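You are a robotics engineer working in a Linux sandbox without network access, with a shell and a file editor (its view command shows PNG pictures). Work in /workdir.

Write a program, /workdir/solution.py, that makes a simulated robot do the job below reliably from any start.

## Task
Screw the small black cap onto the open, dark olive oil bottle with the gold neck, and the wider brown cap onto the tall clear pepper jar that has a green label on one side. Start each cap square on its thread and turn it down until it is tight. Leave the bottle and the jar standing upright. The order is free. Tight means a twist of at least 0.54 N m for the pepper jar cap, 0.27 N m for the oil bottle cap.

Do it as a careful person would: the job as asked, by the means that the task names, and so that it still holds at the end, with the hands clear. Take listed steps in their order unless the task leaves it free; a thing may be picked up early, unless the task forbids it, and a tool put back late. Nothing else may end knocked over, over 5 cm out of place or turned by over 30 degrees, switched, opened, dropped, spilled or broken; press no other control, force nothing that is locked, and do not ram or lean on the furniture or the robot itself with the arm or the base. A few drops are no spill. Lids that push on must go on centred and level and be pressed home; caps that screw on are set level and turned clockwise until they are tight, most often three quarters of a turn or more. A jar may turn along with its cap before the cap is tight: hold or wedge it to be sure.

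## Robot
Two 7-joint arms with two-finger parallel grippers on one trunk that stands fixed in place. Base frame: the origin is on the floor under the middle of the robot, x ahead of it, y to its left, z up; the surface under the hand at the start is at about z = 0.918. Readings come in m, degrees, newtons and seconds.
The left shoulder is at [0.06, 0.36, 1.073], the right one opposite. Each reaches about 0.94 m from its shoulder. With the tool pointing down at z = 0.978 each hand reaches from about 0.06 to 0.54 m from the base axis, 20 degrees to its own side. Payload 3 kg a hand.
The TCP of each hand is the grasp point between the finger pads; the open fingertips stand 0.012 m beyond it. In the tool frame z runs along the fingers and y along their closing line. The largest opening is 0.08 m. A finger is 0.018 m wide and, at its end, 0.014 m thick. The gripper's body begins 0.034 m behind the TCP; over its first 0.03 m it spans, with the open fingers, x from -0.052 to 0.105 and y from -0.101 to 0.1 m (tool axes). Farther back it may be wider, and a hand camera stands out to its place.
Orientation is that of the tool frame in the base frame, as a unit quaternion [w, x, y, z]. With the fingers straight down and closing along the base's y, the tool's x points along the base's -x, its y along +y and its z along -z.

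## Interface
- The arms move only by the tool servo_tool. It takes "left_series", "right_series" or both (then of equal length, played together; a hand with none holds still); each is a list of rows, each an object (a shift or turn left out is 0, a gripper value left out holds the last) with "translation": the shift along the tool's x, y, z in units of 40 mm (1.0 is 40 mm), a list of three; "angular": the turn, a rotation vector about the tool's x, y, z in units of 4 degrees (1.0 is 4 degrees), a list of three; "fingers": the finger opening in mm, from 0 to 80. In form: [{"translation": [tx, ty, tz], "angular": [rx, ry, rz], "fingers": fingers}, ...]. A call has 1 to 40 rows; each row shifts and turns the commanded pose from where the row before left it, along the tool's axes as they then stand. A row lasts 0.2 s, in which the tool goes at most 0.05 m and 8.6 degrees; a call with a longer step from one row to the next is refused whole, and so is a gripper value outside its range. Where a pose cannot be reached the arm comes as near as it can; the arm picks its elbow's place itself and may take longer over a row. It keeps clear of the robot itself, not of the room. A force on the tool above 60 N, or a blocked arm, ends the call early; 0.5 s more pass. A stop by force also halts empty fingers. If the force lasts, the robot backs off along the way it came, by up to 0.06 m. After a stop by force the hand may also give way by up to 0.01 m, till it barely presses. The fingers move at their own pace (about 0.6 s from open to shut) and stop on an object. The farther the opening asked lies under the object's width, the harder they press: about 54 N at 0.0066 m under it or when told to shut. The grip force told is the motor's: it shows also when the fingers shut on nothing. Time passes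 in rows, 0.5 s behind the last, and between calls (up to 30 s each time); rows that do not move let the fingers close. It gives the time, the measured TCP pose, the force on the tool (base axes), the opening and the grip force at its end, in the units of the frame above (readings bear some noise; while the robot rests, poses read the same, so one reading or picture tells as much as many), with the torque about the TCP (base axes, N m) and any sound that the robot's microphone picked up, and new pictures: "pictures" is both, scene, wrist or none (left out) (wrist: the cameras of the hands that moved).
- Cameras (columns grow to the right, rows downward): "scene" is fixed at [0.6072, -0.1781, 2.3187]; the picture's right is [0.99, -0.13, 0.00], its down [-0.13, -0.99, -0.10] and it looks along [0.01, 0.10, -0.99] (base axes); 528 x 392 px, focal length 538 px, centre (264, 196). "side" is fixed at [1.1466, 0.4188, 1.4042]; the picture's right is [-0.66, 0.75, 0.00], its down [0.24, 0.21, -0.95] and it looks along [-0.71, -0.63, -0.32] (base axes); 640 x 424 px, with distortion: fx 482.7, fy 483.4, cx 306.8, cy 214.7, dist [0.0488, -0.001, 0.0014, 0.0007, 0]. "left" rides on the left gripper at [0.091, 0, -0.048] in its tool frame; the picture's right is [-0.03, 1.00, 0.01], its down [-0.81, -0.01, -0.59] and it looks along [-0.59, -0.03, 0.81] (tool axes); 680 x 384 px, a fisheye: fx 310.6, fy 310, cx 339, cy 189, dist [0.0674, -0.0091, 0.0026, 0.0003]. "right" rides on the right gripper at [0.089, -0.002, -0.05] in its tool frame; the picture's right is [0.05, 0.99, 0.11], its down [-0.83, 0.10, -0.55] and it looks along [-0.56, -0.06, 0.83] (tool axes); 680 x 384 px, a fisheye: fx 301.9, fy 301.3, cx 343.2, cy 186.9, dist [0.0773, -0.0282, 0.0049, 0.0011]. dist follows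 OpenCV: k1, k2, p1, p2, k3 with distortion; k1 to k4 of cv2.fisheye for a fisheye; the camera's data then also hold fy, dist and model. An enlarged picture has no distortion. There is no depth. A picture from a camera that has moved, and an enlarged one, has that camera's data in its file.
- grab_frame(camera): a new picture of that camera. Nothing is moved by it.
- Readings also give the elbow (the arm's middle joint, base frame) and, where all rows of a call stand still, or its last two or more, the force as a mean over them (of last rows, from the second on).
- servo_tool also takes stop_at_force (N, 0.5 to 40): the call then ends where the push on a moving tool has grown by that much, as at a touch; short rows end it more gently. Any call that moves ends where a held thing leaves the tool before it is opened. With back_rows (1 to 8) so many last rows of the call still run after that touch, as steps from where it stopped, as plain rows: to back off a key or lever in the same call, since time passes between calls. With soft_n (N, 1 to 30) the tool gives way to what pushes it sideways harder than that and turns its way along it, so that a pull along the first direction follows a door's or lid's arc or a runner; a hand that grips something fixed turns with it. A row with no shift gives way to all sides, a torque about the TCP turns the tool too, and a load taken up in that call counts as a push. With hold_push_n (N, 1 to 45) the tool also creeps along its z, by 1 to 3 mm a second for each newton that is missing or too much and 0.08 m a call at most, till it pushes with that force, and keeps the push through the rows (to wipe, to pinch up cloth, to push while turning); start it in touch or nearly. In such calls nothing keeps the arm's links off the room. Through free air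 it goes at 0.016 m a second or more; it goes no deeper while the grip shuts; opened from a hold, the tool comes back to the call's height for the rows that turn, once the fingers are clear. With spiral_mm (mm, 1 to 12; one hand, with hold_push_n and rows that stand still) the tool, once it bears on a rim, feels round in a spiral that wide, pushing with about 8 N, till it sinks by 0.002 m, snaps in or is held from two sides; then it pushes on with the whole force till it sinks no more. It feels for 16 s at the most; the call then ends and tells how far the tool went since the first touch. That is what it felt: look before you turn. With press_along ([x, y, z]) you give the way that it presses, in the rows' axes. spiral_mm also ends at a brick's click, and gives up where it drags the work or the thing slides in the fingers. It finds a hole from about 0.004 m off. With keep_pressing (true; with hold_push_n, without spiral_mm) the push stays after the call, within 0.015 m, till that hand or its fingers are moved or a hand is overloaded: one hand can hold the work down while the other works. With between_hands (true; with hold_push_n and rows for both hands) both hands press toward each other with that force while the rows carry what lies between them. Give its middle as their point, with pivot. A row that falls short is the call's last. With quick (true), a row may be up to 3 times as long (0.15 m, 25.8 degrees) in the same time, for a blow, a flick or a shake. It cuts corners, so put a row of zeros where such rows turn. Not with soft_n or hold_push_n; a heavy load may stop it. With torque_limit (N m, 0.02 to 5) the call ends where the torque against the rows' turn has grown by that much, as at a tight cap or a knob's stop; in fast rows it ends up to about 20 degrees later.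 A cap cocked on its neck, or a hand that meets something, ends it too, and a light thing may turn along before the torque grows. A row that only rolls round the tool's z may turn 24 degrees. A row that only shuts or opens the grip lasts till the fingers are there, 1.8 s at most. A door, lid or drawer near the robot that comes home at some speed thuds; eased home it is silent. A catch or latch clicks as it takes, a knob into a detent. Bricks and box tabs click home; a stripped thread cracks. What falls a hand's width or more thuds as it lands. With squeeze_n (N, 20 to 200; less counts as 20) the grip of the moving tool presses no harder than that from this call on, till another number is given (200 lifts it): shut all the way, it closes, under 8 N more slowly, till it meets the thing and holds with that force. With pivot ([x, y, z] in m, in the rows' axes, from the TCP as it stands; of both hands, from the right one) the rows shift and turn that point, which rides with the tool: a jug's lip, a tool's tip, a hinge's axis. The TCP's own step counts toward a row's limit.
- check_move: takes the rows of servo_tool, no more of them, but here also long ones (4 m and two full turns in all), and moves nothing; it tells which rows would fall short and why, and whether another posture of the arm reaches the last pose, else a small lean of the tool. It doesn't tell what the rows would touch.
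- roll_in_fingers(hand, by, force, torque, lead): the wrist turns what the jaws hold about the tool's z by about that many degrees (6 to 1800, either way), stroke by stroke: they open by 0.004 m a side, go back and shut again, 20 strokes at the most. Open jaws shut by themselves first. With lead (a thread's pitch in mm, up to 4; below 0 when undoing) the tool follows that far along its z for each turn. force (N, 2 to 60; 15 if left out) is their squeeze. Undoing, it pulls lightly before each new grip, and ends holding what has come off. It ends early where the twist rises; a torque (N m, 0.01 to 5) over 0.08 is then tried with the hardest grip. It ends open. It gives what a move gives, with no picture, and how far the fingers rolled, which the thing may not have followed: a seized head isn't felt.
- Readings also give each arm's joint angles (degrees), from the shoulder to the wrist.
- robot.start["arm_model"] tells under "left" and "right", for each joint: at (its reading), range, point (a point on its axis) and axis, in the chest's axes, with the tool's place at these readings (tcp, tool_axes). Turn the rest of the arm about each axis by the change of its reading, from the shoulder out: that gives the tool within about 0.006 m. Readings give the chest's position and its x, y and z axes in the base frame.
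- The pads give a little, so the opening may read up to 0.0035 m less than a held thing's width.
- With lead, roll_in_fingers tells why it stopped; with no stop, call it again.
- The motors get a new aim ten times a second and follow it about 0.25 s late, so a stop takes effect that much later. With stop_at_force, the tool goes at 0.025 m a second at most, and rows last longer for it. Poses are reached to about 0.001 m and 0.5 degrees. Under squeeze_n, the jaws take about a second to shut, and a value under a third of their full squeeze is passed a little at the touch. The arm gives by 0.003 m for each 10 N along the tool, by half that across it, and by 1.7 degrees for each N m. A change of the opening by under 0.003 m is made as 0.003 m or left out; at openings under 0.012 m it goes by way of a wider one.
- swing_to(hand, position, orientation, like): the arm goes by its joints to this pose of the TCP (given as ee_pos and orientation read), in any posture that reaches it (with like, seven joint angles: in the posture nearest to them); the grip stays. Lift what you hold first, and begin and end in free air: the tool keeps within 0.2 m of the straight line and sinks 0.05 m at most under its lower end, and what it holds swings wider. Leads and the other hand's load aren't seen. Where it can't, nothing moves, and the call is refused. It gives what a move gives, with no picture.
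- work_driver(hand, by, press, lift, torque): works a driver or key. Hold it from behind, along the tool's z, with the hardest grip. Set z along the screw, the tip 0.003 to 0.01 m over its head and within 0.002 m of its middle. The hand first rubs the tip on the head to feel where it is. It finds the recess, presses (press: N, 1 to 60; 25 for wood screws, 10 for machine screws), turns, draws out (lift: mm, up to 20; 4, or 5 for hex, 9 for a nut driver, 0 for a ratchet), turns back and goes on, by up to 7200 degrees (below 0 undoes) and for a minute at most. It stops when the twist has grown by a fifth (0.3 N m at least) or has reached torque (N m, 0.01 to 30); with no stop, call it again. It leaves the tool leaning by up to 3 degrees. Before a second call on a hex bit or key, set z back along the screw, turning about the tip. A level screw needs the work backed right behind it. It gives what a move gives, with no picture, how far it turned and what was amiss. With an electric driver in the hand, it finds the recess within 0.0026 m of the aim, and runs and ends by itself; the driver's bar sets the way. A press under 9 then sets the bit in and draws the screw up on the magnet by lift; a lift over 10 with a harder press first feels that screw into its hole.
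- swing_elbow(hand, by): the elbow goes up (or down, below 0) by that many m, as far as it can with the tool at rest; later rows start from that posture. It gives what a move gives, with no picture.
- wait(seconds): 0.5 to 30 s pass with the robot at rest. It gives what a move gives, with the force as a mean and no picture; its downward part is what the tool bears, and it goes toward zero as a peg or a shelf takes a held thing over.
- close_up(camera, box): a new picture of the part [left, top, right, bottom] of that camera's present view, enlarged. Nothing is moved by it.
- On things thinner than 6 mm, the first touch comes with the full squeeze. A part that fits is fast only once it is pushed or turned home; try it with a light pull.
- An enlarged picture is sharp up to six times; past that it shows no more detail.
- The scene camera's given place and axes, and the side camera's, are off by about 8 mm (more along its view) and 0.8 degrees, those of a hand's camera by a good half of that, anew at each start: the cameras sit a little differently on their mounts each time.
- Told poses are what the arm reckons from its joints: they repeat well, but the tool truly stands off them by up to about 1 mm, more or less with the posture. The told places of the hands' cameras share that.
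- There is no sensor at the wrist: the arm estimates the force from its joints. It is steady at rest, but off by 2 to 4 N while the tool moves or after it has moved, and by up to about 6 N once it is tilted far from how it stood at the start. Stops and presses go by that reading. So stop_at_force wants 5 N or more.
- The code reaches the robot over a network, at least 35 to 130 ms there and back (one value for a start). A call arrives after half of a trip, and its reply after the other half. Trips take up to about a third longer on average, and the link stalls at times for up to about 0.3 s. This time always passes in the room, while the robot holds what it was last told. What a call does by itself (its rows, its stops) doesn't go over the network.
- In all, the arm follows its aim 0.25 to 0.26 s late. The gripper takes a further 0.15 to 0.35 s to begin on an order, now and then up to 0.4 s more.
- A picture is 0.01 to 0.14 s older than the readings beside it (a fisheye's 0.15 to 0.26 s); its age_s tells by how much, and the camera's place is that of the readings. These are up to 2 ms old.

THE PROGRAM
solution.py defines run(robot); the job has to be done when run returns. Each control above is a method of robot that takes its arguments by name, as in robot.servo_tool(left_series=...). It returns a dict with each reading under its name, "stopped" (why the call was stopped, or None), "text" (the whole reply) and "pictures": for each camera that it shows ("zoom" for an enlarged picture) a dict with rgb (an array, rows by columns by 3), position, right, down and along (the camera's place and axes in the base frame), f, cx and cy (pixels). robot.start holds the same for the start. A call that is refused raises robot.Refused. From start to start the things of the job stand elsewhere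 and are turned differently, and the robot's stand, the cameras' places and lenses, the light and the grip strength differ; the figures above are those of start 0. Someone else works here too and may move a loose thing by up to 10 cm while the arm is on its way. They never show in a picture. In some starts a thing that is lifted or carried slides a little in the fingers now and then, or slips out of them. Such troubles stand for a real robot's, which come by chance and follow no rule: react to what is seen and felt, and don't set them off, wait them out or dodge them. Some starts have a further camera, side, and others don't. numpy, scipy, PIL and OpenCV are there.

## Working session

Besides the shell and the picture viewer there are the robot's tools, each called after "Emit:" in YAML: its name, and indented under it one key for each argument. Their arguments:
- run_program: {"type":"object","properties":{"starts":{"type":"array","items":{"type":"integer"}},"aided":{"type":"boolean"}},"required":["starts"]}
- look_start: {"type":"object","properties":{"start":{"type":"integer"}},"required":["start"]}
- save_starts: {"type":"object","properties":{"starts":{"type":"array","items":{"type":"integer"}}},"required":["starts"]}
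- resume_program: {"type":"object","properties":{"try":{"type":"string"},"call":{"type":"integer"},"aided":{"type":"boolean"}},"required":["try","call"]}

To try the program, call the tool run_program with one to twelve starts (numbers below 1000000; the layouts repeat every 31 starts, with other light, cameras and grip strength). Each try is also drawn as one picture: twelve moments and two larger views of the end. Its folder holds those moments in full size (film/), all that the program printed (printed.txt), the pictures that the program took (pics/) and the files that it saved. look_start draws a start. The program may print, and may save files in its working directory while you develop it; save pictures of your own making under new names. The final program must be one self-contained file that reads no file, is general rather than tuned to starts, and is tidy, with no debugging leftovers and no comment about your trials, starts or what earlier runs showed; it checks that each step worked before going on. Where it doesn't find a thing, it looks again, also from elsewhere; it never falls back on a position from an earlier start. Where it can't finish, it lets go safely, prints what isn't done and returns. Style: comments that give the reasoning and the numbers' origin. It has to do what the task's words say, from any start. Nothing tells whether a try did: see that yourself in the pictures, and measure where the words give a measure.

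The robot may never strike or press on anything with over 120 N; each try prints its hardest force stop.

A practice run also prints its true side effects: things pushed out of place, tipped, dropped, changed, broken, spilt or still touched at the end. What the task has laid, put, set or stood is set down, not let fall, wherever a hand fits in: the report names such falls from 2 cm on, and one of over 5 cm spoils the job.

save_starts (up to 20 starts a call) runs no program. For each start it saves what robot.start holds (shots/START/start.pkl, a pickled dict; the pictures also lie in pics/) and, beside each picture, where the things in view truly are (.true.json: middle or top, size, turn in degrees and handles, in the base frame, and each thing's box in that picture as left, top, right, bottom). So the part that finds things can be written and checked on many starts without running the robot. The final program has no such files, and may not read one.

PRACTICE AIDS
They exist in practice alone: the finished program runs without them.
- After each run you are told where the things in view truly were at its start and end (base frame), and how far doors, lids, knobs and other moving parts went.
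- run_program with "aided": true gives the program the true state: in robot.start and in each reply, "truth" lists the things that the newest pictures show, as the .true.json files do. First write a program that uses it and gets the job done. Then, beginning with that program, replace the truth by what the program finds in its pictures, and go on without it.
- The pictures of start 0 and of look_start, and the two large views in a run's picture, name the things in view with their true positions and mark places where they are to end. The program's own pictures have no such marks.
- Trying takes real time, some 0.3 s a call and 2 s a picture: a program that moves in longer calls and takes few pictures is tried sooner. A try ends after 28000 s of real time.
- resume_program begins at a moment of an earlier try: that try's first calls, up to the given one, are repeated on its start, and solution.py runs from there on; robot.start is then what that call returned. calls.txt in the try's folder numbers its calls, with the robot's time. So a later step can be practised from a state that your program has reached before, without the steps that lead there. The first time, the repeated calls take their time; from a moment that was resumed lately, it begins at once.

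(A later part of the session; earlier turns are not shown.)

```bash
cd /workdir && wc -l src/*.py dev/trace.py && cat src/10_head.py src/20_arm.py src/30_camera.py
```

```text
   82 src/10_head.py
  125 src/20_arm.py
   73 src/30_camera.py
  310 src/35_things.py
   73 src/37_calibrate.py
  146 src/40_room.py
  327 src/50_plan.py
   98 src/60_rig.py
  420 src/70_job.py
   78 dev/trace.py
 1732 total
"""Screw the two loose caps onto the olive oil bottle and the pepper jar.

The hand cameras first survey the counter: that calibrates their mounts, finds the four things and
maps what stands round them.  Then, for each vessel: carry it to a spot that both arms can work
at (only if they cannot where it stands), set its cap on, hold its body with one hand while the
other turns the cap to its stop, and put it back.  Every pose is chosen from many candidates by
its clearance and its joint margins, and every thing is measured afresh before it is touched.

Lengths are in metres and angles in degrees unless a name says otherwise.
"""
import copy
import itertools
from contextlib import contextmanager, suppress

import cv2
import numpy as np
from scipy import ndimage, sparse
from scipy.interpolate import interp1d
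from scipy.optimize import least_squares
from scipy.sparse.csgraph import dijkstra
from scipy.spatial import cKDTree
from scipy.spatial.distance import cdist
from scipy.spatial.transform import Rotation

HANDS = ("left", "right")
OTHER = {"left": "right", "right": "left"}
UP = np.array([0.0, 0.0, 1.0])


class Trouble(Exception):
    """A step did not work; the caller lets go, looks again and makes a new plan."""


# ---------------------------------------------------------------------------------------------
# Small geometry.  Everything broadcasts over leading axes, so thousands of poses go at once.
# ---------------------------------------------------------------------------------------------

def dot(a, b):
    return np.einsum("...i,...i->...", a, b)


def norm(v):
    return np.sqrt(dot(v, v))


def unit(v):
    return v / (norm(v)[..., None] + 1e-12)


def vec(*parts):
    return np.stack(np.broadcast_arrays(*parts), -1).astype(float)


def wrap(angle, period=360):
    return (angle + period / 2) % period - period / 2


def heading(yaw):
    return vec(np.cos(np.radians(yaw)), np.sin(np.radians(yaw)), 0)


def bearing(v):
    return np.degrees(np.arctan2(v[..., 1], v[..., 0]))


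def turned(v, axis, angle):
    c, s = np.cos(np.radians(angle))[..., None], np.sin(np.radians(angle))[..., None]
    return v * c + np.cross(axis, v) * s + axis * dot(axis, v)[..., None] * (1 - c)


def tool_axes(yaw, pitch, flip=1):
    """Tool frame with a level closing line, pointing to `yaw` and `pitch` under the horizon.

    With flip = 1 the camera is on the lower (or rear) side, with flip = -1 opposite.
    """
    yaw, pitch, flip = np.broadcast_arrays(yaw, pitch, flip)
    y = heading(yaw + 90.0)
    z = turned(heading(yaw), y, pitch)
    y = y * flip[..., None]
    return np.stack([np.cross(y, z), y, z], -1)


# ---------------------------------------------------------------------------------------------
# The arms.  Lengths and ranges are those of robot.start["arm_model"]; the left arm is the mirror
# image of the right one.
# ---------------------------------------------------------------------------------------------

UPPER_ARM, ELBOW_OFFSET, FOREARM, WRIST_OFFSET, WRIST_TO_TCP = 0.316, 0.0825, 0.384, 0.088, 0.2071
LOW = np.array([-164.0, -99, -164, 36, -164, -33, -209])  # at 27 the elbow would be stretched
HIGH = np.array([164.0, 99, 164, 174, 164, 179, 119])
MIRROR = {"left": np.array([1.0, -1, 1]), "right": np.ones(3)}
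SHOULDER = np.array([0.06, -0.36, 1.073])
MAST = np.array([-0.155, 0.0])  # the post between the arms, as the side camera shows it

# Spheres (x, y, z, radius) round the hand in tool axes, from the data sheet and side pictures.
HAND_SPHERES = np.array(
    [(0, y, -0.053, 0.023) for y in (-0.082, -0.055, -0.028, 0, 0.028, 0.055, 0.082)]  # palm
    + [(0, y, -0.082, 0.033) for y in (-0.075, -0.038, 0, 0.038, 0.075)]  # housing
    + [(-0.038, 0, -0.074, 0.021), (-0.038, 0, -0.095, 0.021)]  # box on its back
    + [(0.091, 0, -0.056, 0.026), (0.06, 0, -0.085, 0.016)]  # camera and its stalk
    + [(0, y, -0.122, 0.036) for y in (-0.058, 0.058)]  # grip and plug on the flange
    + [(0, 0, z, 0.051) for z in (-0.135, -0.17, -0.205, -0.245)])  # last link
FINGER_SPHERES = 4  # these come first in body()
OUTER_SPHERES = np.r_[0, 2, 11, 15, 18, 22:41]  # those of body() that another arm would meet first


def links(hand, q):
    """Joint axes, elbow, wrist, TCP and tool axes for the postures q."""
    a1 = np.broadcast_to(UP, q.shape[:-1] + (3,))
    axes = [a1, heading(q[..., 0] + 90)]
    for joint in range(1, 6):
        axes.append(turned(axes[-2], axes[-1], q[..., joint]))
    _, _, a3, a4, a5, a6, z = axes
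    elbow = SHOULDER + UPPER_ARM * a3 + ELBOW_OFFSET * np.cross(a4, a3)
    wrist = elbow - ELBOW_OFFSET * np.cross(a4, a5) + FOREARM * a5
    back = np.cross(a6, z)
    tcp = wrist - WRIST_OFFSET * back + WRIST_TO_TCP * z
    m = MIRROR[hand]
    x, z = turned(back, z, q[..., 6]) * m, z * m
    return np.stack(axes, -2) * m, elbow * m, wrist * m, tcp * m, np.stack([x, np.cross(z, x), z], -1)


def tool_pose(hand, q):
    return links(hand, q)[3:]


def body(hand, q, gap=0.08):
    """Centres and radii of spheres that cover fingers, hand and arm, in that order."""
    axes, elbow, wrist, tcp, tool = links(hand, q)
    _, a2, a3, a4, a5, side, _ = np.moveaxis(axes, -2, 0)  # the forearm bows out along the sixth axis
    shoulder = SHOULDER * MIRROR[hand]
    fingers = [(0, s * (gap / 2 + y), z, r) for s in (-1, 1)
               for y, z, r in ((0.007, 0.002, 0.012), (0.016, -0.021, 0.015))]
    local = np.vstack([fingers, HAND_SPHERES])
    arm = [(wrist, 0.058), (wrist + 0.075 * side, 0.06),
           ((wrist + tcp - WRIST_TO_TCP * tool[..., 2]) / 2, 0.055)]
    arm += [(wrist - along * a5 + out * side, r) for along, out, r in
            ((0.07, 0.08, 0.05), (0.13, 0.07, 0.045), (0.19, 0.03, 0.06), (0.25, 0, 0.062), (0.31, 0, 0.065))]
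    arm += [(elbow + out * a4, 0.068) for out in (-0.05, 0.05)]
    arm += [(shoulder + along * a3, 0.07) for along in (0.27, 0.19, 0.11)]
    arm += [(shoulder + out * a2, 0.07) for out in (-0.06, 0.06)]
    centres = np.concatenate([tcp[..., None, :] + local[:, :3] @ np.swapaxes(tool, -1, -2),
                              np.stack([c for c, _ in arm], -2)], -2)
    return centres, np.r_[local[:, 3], [r for _, r in arm]]


def postures(hand, tcp, tool, step=8):
    """All postures for n poses, with the last joint in steps: (index of the pose, angles).

    The last joint's angle fixes the wrist, its distance fixes the elbow's bend, and the rest
    follows in closed form, with two branches at the wrist and two at the shoulder.
    """
    m = MIRROR[hand]
    index, q7 = (a.ravel() for a in np.meshgrid(np.arange(len(tool)), np.arange(LOW[6] + 3, HIGH[6], step)))
    z = (tool[..., 2] * m)[index]
    back = turned((tool[..., 0] * m)[index], z, -q7)
    wrist = np.broadcast_to(tcp * m, (len(tool), 3))[index] - SHOULDER - WRIST_TO_TCP * z + WRIST_OFFSET * back
    upper, fore = np.hypot(UPPER_ARM, ELBOW_OFFSET), np.hypot(FOREARM, ELBOW_OFFSET)
    near = (norm(wrist) < upper + fore) & (norm(wrist) > 0.2)
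    index, q7, z, back, wrist = (a[near] for a in (index, q7, z, back, wrist))
    span, a6 = norm(wrist), np.cross(z, back)
    kinks = np.arctan2(ELBOW_OFFSET, [UPPER_ARM, FOREARM])
    q4 = np.pi - np.arccos((upper ** 2 + fore ** 2 - span ** 2) / (2 * upper * fore)) + kinks.sum()
    cone = np.arccos((fore ** 2 + span ** 2 - upper ** 2) / (2 * fore * span)) + kinks[1]
    u, v = -dot(wrist, back), dot(wrist, z)
    ratio = span * np.cos(cone) / np.hypot(u, v)
    found = []
    for wrist_branch, shoulder_branch in itertools.product((1, -1), repeat=2):
        q6 = np.arctan2(u, v) + wrist_branch * np.arccos(np.clip(ratio, -1, 1))
        a5 = turned(z, a6, -np.degrees(q6))
        a4 = unit(np.cross(wrist, a5))
        a3 = turned(a5, a4, -np.degrees(q4))
        q1 = bearing(shoulder_branch * a3)
        a2 = heading(q1 + 90)
        rest = vec(shoulder_branch * np.arccos(np.clip(a3[:, 2], -1, 1)),
                   np.arctan2(dot(np.cross(a2, a4), a3), dot(a2, a4)), q4,
                   np.arctan2(dot(np.cross(a4, a6), a5), dot(a4, a6)), q6)
        q = np.c_[q1, wrap(np.degrees(rest)), q7]
        ok = (abs(ratio) <= 1) & (slack(q) > 0)
        found.append((index[ok], q[ok]))
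    return tuple(np.concatenate(part) for part in zip(*found))


def slack(q):
    """Degrees that are left to the nearest end of a joint's range."""
    return np.minimum(q - LOW, HIGH - q).min(-1)


def follow(hand, q, tcp, tool):
    """The posture in which a short straight move from q to a pose ends, and by how much it misses.

    servo_tool moves the joints about as little as it can, so this takes least-squares steps too.
    """
    handed = MIRROR[hand][1]
    shoulder = SHOULDER * MIRROR[hand]
    for last in (False, False, False, True):
        axes, elbow, wrist, now, now_tool = links(hand, q)
        twist = np.cross(now_tool, tool, axis=-2).sum(-1) / 2
        if last:
            return q, norm(tcp - now) + 0.1 * norm(twist)
        levers = np.stack([now - shoulder] * 3 + [now - elbow, now - wrist, now - wrist, 0 * now], -2)
        jacobian = handed * np.concatenate([np.cross(axes, levers), axes], -1)
        error = np.concatenate([tcp - now, twist], -1)[..., None]
        step = jacobian @ np.linalg.solve(np.swapaxes(jacobian, -1, -2) @ jacobian + 1e-5 * np.eye(6), error)
        q = q + np.clip(np.degrees(step[..., 0]), -20, 20)


# ---------------------------------------------------------------------------------------------
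# Cameras
# ---------------------------------------------------------------------------------------------

class View:
    """One picture of a hand's fisheye camera, with the poses of the camera and of the hand."""

    def __init__(self, picture, hand, hand_pose):
        self.hand, self.hand_pose = hand, hand_pose
        self.rgb = np.ascontiguousarray(picture["rgb"], np.uint8)
        self.size = np.array(self.rgb.shape[1::-1])
        self.focal = np.array([picture["f"], picture.get("fy", picture["f"])], float)
        self.centre = np.array([picture["cx"], picture["cy"]]) - 0.5  # as a pixel index
        self.fisheye = list(map(float, picture["dist"]))
        axes = np.array([picture["right"], picture["down"], picture["along"]], float).T
        self.told = np.array(picture["position"], float), Rotation.from_matrix(axes).as_matrix()
        self.pos, self.axes = self.told
        # The picture without its grain; the fourth channel is 0 where the robot hides the room.
        self.soft = cv2.GaussianBlur(np.float32(np.dstack([self.rgb, np.ones(self.rgb.shape[:2])])), (0, 0), 0.7)
        self.free = self.soft[..., 3]

    def remount(self, mount):
        """Correct the told pose by a shift (m) and a turn (rad), both in the camera's axes."""
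        pos, axes = self.told
        self.pos = pos + axes @ mount[:3]
        self.axes = axes @ Rotation.from_rotvec(mount[3:]).as_matrix()

    def in_tool_frame(self):
        """The same picture with the hand as the world, and nothing hidden."""
        view, (tcp, tool) = copy.deepcopy(self), self.hand_pose
        view.pos, view.axes, view.soft[..., 3] = (self.pos - tcp) @ tool, tool.T @ self.axes, 1
        return view

    def project(self, points):
        kind = points.dtype.type  # single precision stays single: it is three times as fast
        x, y, z = np.tensordot(kind(self.axes), points - kind(self.pos), (0, -1))
        r = np.sqrt(x * x + y * y + 1e-14)
        t = np.minimum(np.arctan2(r, z), 1.5)
        k, t2 = self.fisheye, t * t
        scale = t / r * (1 + t2 * (k[0] + t2 * (k[1] + t2 * (k[2] + t2 * k[3]))))
        (fx, fy), (cx, cy) = self.focal.tolist(), self.centre.tolist()
        return np.stack([x * scale * fx + cx, y * scale * fy + cy], -1)

    def local_rays(self, pixels):
        flat = (np.asarray(pixels, float) - self.centre) / self.focal
        if flat.size:
            flat = cv2.fisheye.undistortPoints(flat.reshape(-1, 1, 2), np.eye(3),
                                               np.array(self.fisheye)).reshape(flat.shape)
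        return unit(vec(flat[..., 0], flat[..., 1], 1))

    def rays(self, pixels):
        return self.local_rays(pixels) @ self.axes.T

    def hide(self, centres, radii):
        """Mark what the robot's spheres cover, and the fisheye's dark corners, as unseen."""
        step = 4
        rows, cols = np.mgrid[0:self.size[1]:step, 0:self.size[0]:step] + (step - 1) / 2
        rays = self.rays(vec(cols, rows))
        to = centres - self.pos
        apart = norm(to) > radii + 0.015  # leaves out the spheres of the camera's own housing
        edge = np.sqrt(dot(to, to)[apart] - radii[apart] ** 2)
        free = (rays @ to[apart].T < edge).all(-1) & (rays @ self.axes[:, 2] > np.cos(0.98))
        self.free *= cv2.resize(free.astype(np.float32), tuple(map(int, self.size)))


def sample(image, pixels):
    """Bilinear values of a float image at any array of pixels; 0 outside of it."""
    flat = np.asarray(pixels, np.float32).reshape(-1, 2)
    padded = np.pad(flat, ((0, 1024 - len(flat) % 1024), (0, 0))).reshape(-1, 1024, 2)
    values = cv2.remap(image, padded, None, cv2.INTER_LINEAR)
    return values.reshape(-1, *image.shape[2:])[:len(flat)].reshape(pixels.shape[:-1] + image.shape[2:])
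```

```bash
cd /workdir && cat src/35_things.py src/37_calibrate.py
```

```text
# ---------------------------------------------------------------------------------------------
# The four things.  Their measures were taken with the hand cameras and the jaws.  An outline is
# an array of edge pieces, each with four vectors: its place, its direction, the way to its
# inside, and the mix of red, green and blue that is higher inside than outside.
# ---------------------------------------------------------------------------------------------

GRID = vec(*np.mgrid[-3:4, -3:4].reshape(2, -1), 0)
THREAD = 270  # degrees from a thread's start to its end: the task's three quarters of a turn
LEAD = 0.0036 / 360  # how far the caps sink for each degree
SLIDE = 0.022  # room that is left under a load, in case it slides: the length of a finger's pad
DARK, WHITE, GOLD, GREEN = np.array([(-1, -1, -1), (1, 1, 1), (3, 1, -3), (-4, 2.5, -1)]) / 3


def pieces(place, direction, inward, tint):
    return np.stack(np.broadcast_arrays(place, direction, inward, tint), -2).reshape(-1, 4, 3)


def line(start, end, inward, tint, count):
    start, end = np.array(start, float), np.array(end, float)
    return pieces(start + (end - start) * (np.arange(count)[:, None] + 0.5) / count,
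                  unit(end - start), inward, tint)


def section(x, y, corner, count):
    """Points evenly round a rounded rectangle (or circle), and the outward normals there."""
    out = heading(np.linspace(0.25, 360.25, 721))
    points = corner * out + np.sign(out) * (x - corner, y - corner, 0)
    run = np.r_[0, np.cumsum(norm(np.diff(points, axis=0)))]
    even = interp1d(run, np.c_[points, out], axis=0)(np.linspace(0, run[-1], count, endpoint=False))
    return even[:, :3], even[:, 3:]


def ring(eye, shape, height, inward, tint, rim=True):
    """A section with its inside above (1) or below (-1).  A rim is an outline where just one of
    its two faces is turned to the eye; a painted line shows on the near side."""
    points, out = shape
    facing = dot(unit((eye - points) * (1, 1, 0)), out)
    near_side = (eye[2] - height) * inward > 0 or not rim
    return pieces(points + height * UP, vec(-out[:, 1], out[:, 0], 0), inward * UP - rim * out,
                  tint)[facing > 0.1 if near_side else facing < -0.1]


def flanks(eye, shape, low, high, tint, count):
    """The two upright lines along which the eye grazes a prism."""
    points, out = shape
    aside = wrap(bearing(eye - points) - bearing(eye))
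    return np.vstack([line(points[i] + low * UP, points[i] + high * UP, -out[i], tint, count)
                      for i in (aside.argmin(), aside.argmax())])


def past(outline, eye, radius, *heights):
    """The pieces that level discs of that radius, on the axis at those heights, do not hide."""
    for height in heights:
        place = outline[:, 0]
        share = (height - place[:, 2]) / (eye[2] - place[:, 2])
        through = place + share[:, None] * (eye - place)
        outline = outline[(abs(share - 0.5) >= 0.5) | (norm(through[:, :2]) > radius)]
    return outline


class Thing:
    """Something that stands upright; pos is the middle of its foot (None: not found)."""
    square = False
    any_contrast = 0  # what an edge counts for that is not of the expected colours
    doubts = 0  # looks that failed although it had not moved

    def __init__(self, name, *solids):
        """Each solid is a prism from the foot up: half its x, half its y, corner radius, top."""
        self.name, self.solids = name, solids
        x, y, corner, _ = solids[0]
        self.radius, self.height = np.hypot(x - corner, y - corner) + corner, solids[-1][3]
        self.pos, self.yaw = None, 0.0

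    def put(self, pos, yaw):
        self.pos, self.yaw = pos, yaw

    def distance(self, points):
        to = points - self.pos
        along, across = abs(to @ heading(self.yaw)), abs(to @ heading(self.yaw + 90))
        gaps = []
        for x, y, corner, top in self.solids:
            side = np.hypot(np.maximum(along - x + corner, 0), np.maximum(across - y + corner, 0)) - corner
            end = abs(to[..., 2] - top / 2) - top / 2
            gaps.append(np.hypot(np.maximum(side, 0), np.maximum(end, 0)))
        return np.min(gaps, 0)

    def in_view(self, view, pos, yaw):
        """The outline in the room, as `view` would see it with the thing at that place."""
        spin = Rotation.from_euler("z", yaw, degrees=True).as_matrix()
        eye = (view.pos - pos) @ spin
        outline = self.outline(eye)
        outline = outline[abs(dot(unit(eye - outline[:, 0]), outline[:, 1])) < 0.98]  # else seen end on
        place, direction, inward = np.moveaxis(outline[:, :3] @ spin.T, 1, 0)
        across = unit(np.cross(place + pos - view.pos, direction))
        return place + pos, direction, across * np.sign(dot(across, inward))[:, None], outline[:, 3]

    def search(self, views, seeds):
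        """The best few places near the seeds, by the contrast across the outline there."""
        shifts, tried = 0.005 * GRID, []
        for seed, yaw in itertools.product(seeds, np.arange(0.0, 360, 12) if self.square else [self.yaw]):
            score = 0
            for view in views:
                place, _, across, tint = self.in_view(view, seed, yaw)
                inner, outer = (sample(view.soft, view.project(place + side * across + shifts[:, None]))
                                for side in (0.004, -0.004))
                contrast = dot(np.log((inner[..., :3] + 30) / (outer[..., :3] + 30)), tint)
                score = score + (np.tanh(contrast / 0.2) * inner[..., 3] * outer[..., 3]).mean(1)
            tried.append((score.max(), seed + shifts[score.argmax()], yaw))
        return [entry[1:] for entry in sorted(tried, key=lambda entry: -entry[0])[:4]]

    def edges(self, view, pos, yaw, span):
        """Outline points, rays to the strongest fitting edge within `span` of each, and the
        outline's direction; also the size of a pixel there, and how many points are in sight."""
        place, direction, across, tint = self.in_view(view, pos, yaw)
        pixel = norm(place - view.pos) / view.focal[0]
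        steps = np.linspace(-1, 1, 41)
        reach = np.maximum(span, 3 * pixel)[:, None]
        probes = place[:, None] + (steps * reach)[..., None] * across[:, None]
        half = (np.maximum(0.7 * pixel[:, None], reach / 20) * across)[:, None]
        inner, outer = (sum(sample(view.soft, view.project(probes + side * half + along * direction[:, None]))
                            for along in (-0.0005, 0, 0.0005)) / 3 for side in (1, -1))
        seen = np.minimum(inner, outer)[..., 3].min(1) > 0.5
        change = (inner - outer)[..., :3]
        rise = np.maximum(dot(change, tint[:, None]), self.any_contrast * norm(change))
        top = (rise * (1 - 0.5 * steps ** 2))[:, 1:-1].argmax(1) + 1
        before, peak, after = (rise[np.arange(len(top)), top + k] for k in (-1, 0, 1))
        found = seen & (peak > 2.5) & (abs(steps[top]) < 0.9)  # 2.5 grey levels are above the grain
        offset = steps[top] + 0.05 * np.clip((after - before) / (2 * abs(2 * peak - before - after) + 1e-6), -2, 2)
        rays = unit(place + offset[:, None] * reach * across - view.pos)
        return place[found], rays[found], direction[found], pixel[found], seen.sum()

    def fit(self, views, pos, yaw, z_spread):
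        """Move the outline onto the pictures' edges: place, yaw and the share of it that fits."""
        z = pos[2]
        for span in (0.006, 0.004, 0.002, 0.0015):
            found = [self.edges(view, pos, yaw, span) for view in views]
            place, rays, direction, pixel = (np.concatenate(part) for part in list(zip(*found))[:4])
            if len(place) < 8:
                return pos, yaw, 0.0
            eyes = np.repeat([view.pos for view in views], [len(f[0]) for f in found], axis=0)
            normal = unit(np.cross(rays, direction)) / np.hypot(0.5 * pixel, span / 6)[:, None]

            def misses(change):
                moved = turned(place - pos, UP, self.square * change[3]) + pos + change[:3]
                return dot(moved - eyes, normal)

            def costs(change):
                miss = misses(change)  # Cauchy's loss, so that foreign edges hardly pull
                return np.r_[np.sign(miss) * np.sqrt(np.log1p(miss ** 2)),
                             change / (0.01, 0.01, 0.01, 15), (pos[2] + change[2] - z) / z_spread]

            change = least_squares(costs, np.zeros(4), x_scale=(1e-3, 1e-3, 1e-3, 1)).x
            share = (abs(misses(change)) < 2).sum() / (sum(f[4] for f in found) + 5)
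            pos, yaw = pos + change[:3], yaw + self.square * change[3]
        return pos, yaw, share - self.any_contrast / 5  # that lets more fit by chance

    def risen(self, view, pos, rises):
        """Its place, if it is either still at pos or higher by one of `rises`.  In one picture a
        small rise looks like a shift to the side, which is much less likely: a millimetre of that
        counts as 0.06 of the outline.  If in doubt, it has stayed."""
        fits = [self.fit([view], pos + rise * UP, self.yaw, 0.002 if rise else 0.0003) for rise in (0, *rises)]
        scores = [share - 60 * norm((place - pos)[:2]) for place, _, share in fits]
        return fits[np.argmax(scores) if max(scores) > scores[0] + 0.1 else 0][0]

    def locate(self, views, seeds, z_spread):
        fits = [self.fit(views, pos, yaw, z_spread) for pos, yaw in self.search(views, seeds)]
        return max(fits, key=lambda fit: fit[2])


class Cap(Thing):
    any_contrast = 0.4  # a lit side, or dark wood behind it, turns the contrast round
    grasp = hangs = None  # while it is in a hand: how it was picked, and its foot in tool axes

    def __init__(self, name, radius, height):
        super().__init__(name, (radius, radius, radius, height))
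        # Both edges are rounded off, so their outlines lie a little inside the wall's.
        self.wall, self.edge = (section(r, r, r, 36) for r in (radius, 0.975 * radius))
        self.opening = min(2 * radius + 0.024, 0.08)  # of the fingers, to come and go

    def sphere(self, pos):
        return pos[None] + self.height / 2 * UP, np.array([np.hypot(self.radius, self.height / 2)])

    def outline(self, eye):
        return np.vstack([ring(eye, self.edge, 0, 1, DARK), ring(eye, self.edge, self.height - 0.0005, -1, DARK),
                          flanks(eye, self.wall, 0, self.height, DARK, 5)])


class Vessel(Thing):
    """seat is the height of the cap's lower edge once it sits on the thread, twist what the task
    calls tight (N m).  A grip is (height, how far the TCP stays short of the axis, width)."""
    home = None  # the place and yaw that it has to end at
    capped = tight = False
    failures = 0

    def at_home(self):
        """Within the task's 5 cm and 30 degrees, less what the measuring may be off by."""
        return norm(self.pos - self.home[0]) < 0.04 and abs(wrap(self.yaw - self.home[1])) < 22

    def parts(self):
        return [self, self.cap] if self.capped else [self]

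    def lifting_grips(self):
        """A cap bears the vessel only once it is screwed down."""
        top = [self.cap_grip] if self.tight else [] if self.capped else [self.mouth_grip]
        return top + self.neck_grips + self.body_grips[-1:]

    def cap_offset(self):
        return (self.seat - self.tight * THREAD * LEAD) * UP

    def put(self, pos, yaw):
        self.pos, self.yaw = pos, yaw
        if self.capped:
            self.cap.pos = pos + self.cap_offset()

    def outline(self, eye):
        own = self.bare_outline(eye)
        if not self.capped:
            return own
        cap = self.cap.outline(eye - self.cap_offset())
        cap[:, 0] += self.cap_offset()
        own, edge = own[own[:, 0, 2] < self.seat - 0.005], self.cap_offset()[2]
        return np.vstack([past(own, eye, self.cap.radius + 0.001, edge, edge + self.cap.height), cap])

    @contextmanager
    def imagined(self, pos, yaw, capped):
        """For planning: as if it stood there."""
        truly = self.pos, self.yaw, self.capped, self.cap.pos
        self.capped = capped
        self.put(pos, yaw)
        try:
            yield
        finally:
            self.pos, self.yaw, self.capped, self.cap.pos = truly


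class Bottle(Vessel):
    seat, twist, square = 0.2305, 0.27, False
    body_grips = [(height, 0.003, 0.052) for height in (0.11, 0.135)]
    neck_grips, mouth_grip, cap_grip = [(0.208, 0, 0.0266)], (0.234, 0, 0.026), (0.24, 0, 0.0304)
    body, band, finish = (section(r, r, r, 72) for r in (0.0248, 0.0135, 0.0123))

    def __init__(self):
        super().__init__("oil bottle", (0.026, 0.026, 0.026, 0.16), (0.02, 0.02, 0.02, 0.178),
                         (0.0133, 0.0133, 0.0133, 0.243))
        self.cap = Cap("black cap", 0.0152, 0.019)

    def bare_outline(self, eye):
        """Black body and finish, and the gold band between them; from right above, just the lip."""
        if unit(eye - self.height * UP)[2] > 0.96:
            return ring(eye, self.band, 0.239, -1, DARK)[::2]
        return np.vstack([
            ring(eye, self.body, 0, 1, DARK)[::6], flanks(eye, self.body, 0.005, 0.14, DARK, 6),
            ring(eye, self.band, 0.1927, 1, GOLD, rim=False)[::2],
            ring(eye, self.band, 0.2272, -1, GOLD, rim=False)[::2], flanks(eye, self.band, 0.193, 0.227, GOLD, 6),
            flanks(eye, self.finish, 0.228, 0.243, DARK, 4), ring(eye, self.finish, 0.243, -1, DARK)[::4]])


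class Jar(Vessel):
    seat, twist, square = 0.179, 0.54, True
    body_grips = [(height, short, 0.068) for height in (0.105, 0.13) for short in (0.009, 0.015)]
    neck_grips, mouth_grip, cap_grip = [], (0.187, 0, 0.045), (0.192, 0, 0.0615)
    glass, corns = section(0.0303, 0.0345, 0.0125, 144), section(0.0285, 0.0315, 0.015, 24)
    shoulder = section(0.0293, 0.0325, 0.0175, 32)
    # Half the width, y at the sides and in the middle, lower and upper edge, colour.
    green, white = (0.027, -0.0314, -0.0356, 0.0315, 0.136, GREEN), (0.0182, 0.036, 0.036, 0.03, 0.13, WHITE)

    def __init__(self):
        super().__init__("pepper jar", (0.032, 0.036, 0.012, 0.162), (0.022, 0.025, 0.012, 0.197))
        self.cap = Cap("brown cap", 0.0312, 0.024)

    def bare_outline(self, eye):
        """The glass, which is a little darker than what is behind it, most of all at the shoulder
        from above; the peppercorns in it; the green label; and, from its front, the white one."""
        parts = [flanks(eye, self.glass, 0.02, 0.15, DARK, 8), ring(eye, self.glass, 0.001, 1, DARK)[::7],
                 ring(eye, self.corns, 0.0173, -1, DARK)]
        if unit(eye - 0.166 * UP)[2] > 0.6:
            parts.append(ring(eye, self.shoulder, 0.166, -1, DARK))
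        for x, y_side, y, low, high, tint in [self.green] + [self.white] * int(eye[1] > 0.04):
            if abs(eye[1] - y) > 0.12 * norm(eye - 0.08 * UP):  # else it is seen edge on
                parts += [line((s * x, y_side, low), (s * x, y_side, high), (-s, 0, 0), tint, 8) for s in (1, -1)]
                parts += [line((-0.016, y, z), (0.016, y, z), s * UP, tint, 6) for z, s in ((low, 1), (high, -1))]
        outline = np.vstack(parts)
        for x, _, y, low, high, _ in (self.green, self.white):  # they hide what is behind them
            place = outline[:, 0]
            share = (y - place[:, 1]) / (eye[1] - place[:, 1])
            through = place + share[:, None] * (eye - place) - (0, y, (low + high) / 2)
            behind = (abs(share - 0.5) < 0.5) & (abs(y - place[:, 1]) > 0.005)
            outline = outline[~(behind & (abs(through) < (x + 0.001, 1, (high - low) / 2 + 0.003)).all(1))]
        return outline


def seeds_for(thing, points, counter):
    """Places where the room's edge points cluster like the thing's upper part, with none above."""
    heights = points[:, 2] - counter
    grid = np.mgrid[0.2:1.1:0.005, -0.8:0.8:0.005].reshape(2, -1).T

    def count(low, high, radius):
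        layer = points[(low < heights) & (heights < high), :2]
        return cKDTree(layer).query_ball_point(grid, radius, return_length=True)

    low, top = 0.6 * thing.height - 0.02, thing.height + 0.015
    score = count(low, top, thing.radius + 0.005) / (
        count(low, top, thing.radius + 0.02) + 3 * count(top + 0.01, 1, 0.8 * thing.radius) + 60)
    seeds = []
    for _ in range(8):
        seeds.append(np.r_[grid[score.argmax()], counter])
        score[norm(grid - seeds[-1][:2]) < 0.025] = 0
    return seeds


# ---------------------------------------------------------------------------------------------
# Calibration
# ---------------------------------------------------------------------------------------------

class Pads(Thing):
    """The dark pads of the wide open fingers, in the tool frame: outer edge, rear edge and tip."""

    def __init__(self):
        super().__init__("finger pads", (0.0091, 0.0495, 0, 0.0097))

    def outline(self, eye):
        (x, y, _, tip), rear = self.solids[0], -0.0049
        return np.vstack([part for s in (1, -1) for part in (
            line((x, s * y, rear + 0.001), (x, s * y, tip - 0.001), (0, -s, 0), DARK, 6),
            line((x - 0.003, s * y, rear), (0.001 - x, s * y, rear), (0, -s, 0), DARK, 6),
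            line((x, s * 0.042, tip), (x, s * y, tip), -UP, DARK, 4))])


def calibrate(views):
    """Find how both cameras truly sit on their hands, and correct the views by it.

    The arm's poses are good to 1 mm but the mounts only to 5 mm and 0.5 degrees.  Rays to the
    same feature from two poses must meet, which fixes each camera's turn and, roughly, its place;
    the finger pads in its pictures then fix the place to 0.2 mm.
    """
    sift = cv2.SIFT_create(1500, contrastThreshold=0.015)
    found = []
    for view in views:
        grey = cv2.cvtColor(view.rgb, cv2.COLOR_RGB2GRAY)
        mask = cv2.erode((view.free > 0.9).astype(np.uint8), np.ones((9, 9)))
        keys, codes = sift.detectAndCompute(np.sqrt(grey * 255.0).astype(np.uint8), mask)
        # SIFT doubles the picture first, which shifts its key points by a quarter pixel.
        found.append((view.local_rays(np.array([k.pt for k in keys]).reshape(-1, 2) - 0.25), codes))
    pairs = []
    for (i, (rays_i, codes_i)), (j, (rays_j, codes_j)) in itertools.combinations(enumerate(found), 2):
        if min(len(rays_i), len(rays_j)) > 2 and norm(views[i].pos - views[j].pos) > 0.04:
            pairs += [(i, j, rays_i[m.queryIdx], rays_j[m.trainIdx])
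                      for m, second in cv2.BFMatcher().knnMatch(codes_i, codes_j, 2)
                      if m.distance < 0.75 * second.distance]
    if len(pairs) < 100:
        raise Trouble("the hand cameras show too little to be calibrated")
    first, second, ray_a, ray_b = map(np.array, zip(*pairs))

    def meet(mounts):
        for view in views:
            view.remount(mounts.reshape(2, 6)[HANDS.index(view.hand)])
        pos, axes = np.array([v.pos for v in views]), np.array([v.axes for v in views])
        a, b = dot(axes[first], ray_a[:, None]), dot(axes[second], ray_b[:, None])
        base, n = pos[second] - pos[first], np.cross(a, b)
        miss = dot(base, n) / np.hypot(norm(np.cross(base, a)), norm(np.cross(base, b)))
        depth = dot(np.cross(base, b), n) / (dot(n, n) + 1e-12)
        return miss, depth

    def costs(mounts):
        miss = meet(mounts)[0][good] / scale
        off = [view.pos + view.axes @ tcps[view.hand] - view.hand_pose[0] for view in views if view.hand in tcps]
        return np.r_[miss / (1 + miss ** 2) ** 0.25, mounts / spread, np.ravel(off) / 5e-5]

    spread = np.tile([0.005] * 3 + [0.008] * 3, 2)
    mounts, tcps = np.zeros(12), {}  # tcps: where each camera sees its TCP, in its own axes
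    for scale in (0.008, 0.003, 0.001, 0.001):  # radians; a pixel is about 0.003
        miss, depth = meet(mounts)
        good = (abs(miss) < 4 * scale) & (depth > 0.08)
        for hand in HANDS if scale < 0.002 else ():
            own = [view.in_tool_frame() for view in views if view.hand == hand]
            tcp, _, share = Pads().fit(own, np.zeros(3), 0, 0.01)
            if share > 0.6:
                tcps[hand] = np.mean([(tcp - view.pos) @ view.axes for view in own], 0)
        mounts = least_squares(costs, mounts, x_scale=spread).x
    meet(mounts)
    return dict(zip(HANDS, mounts.reshape(2, 6)))
```

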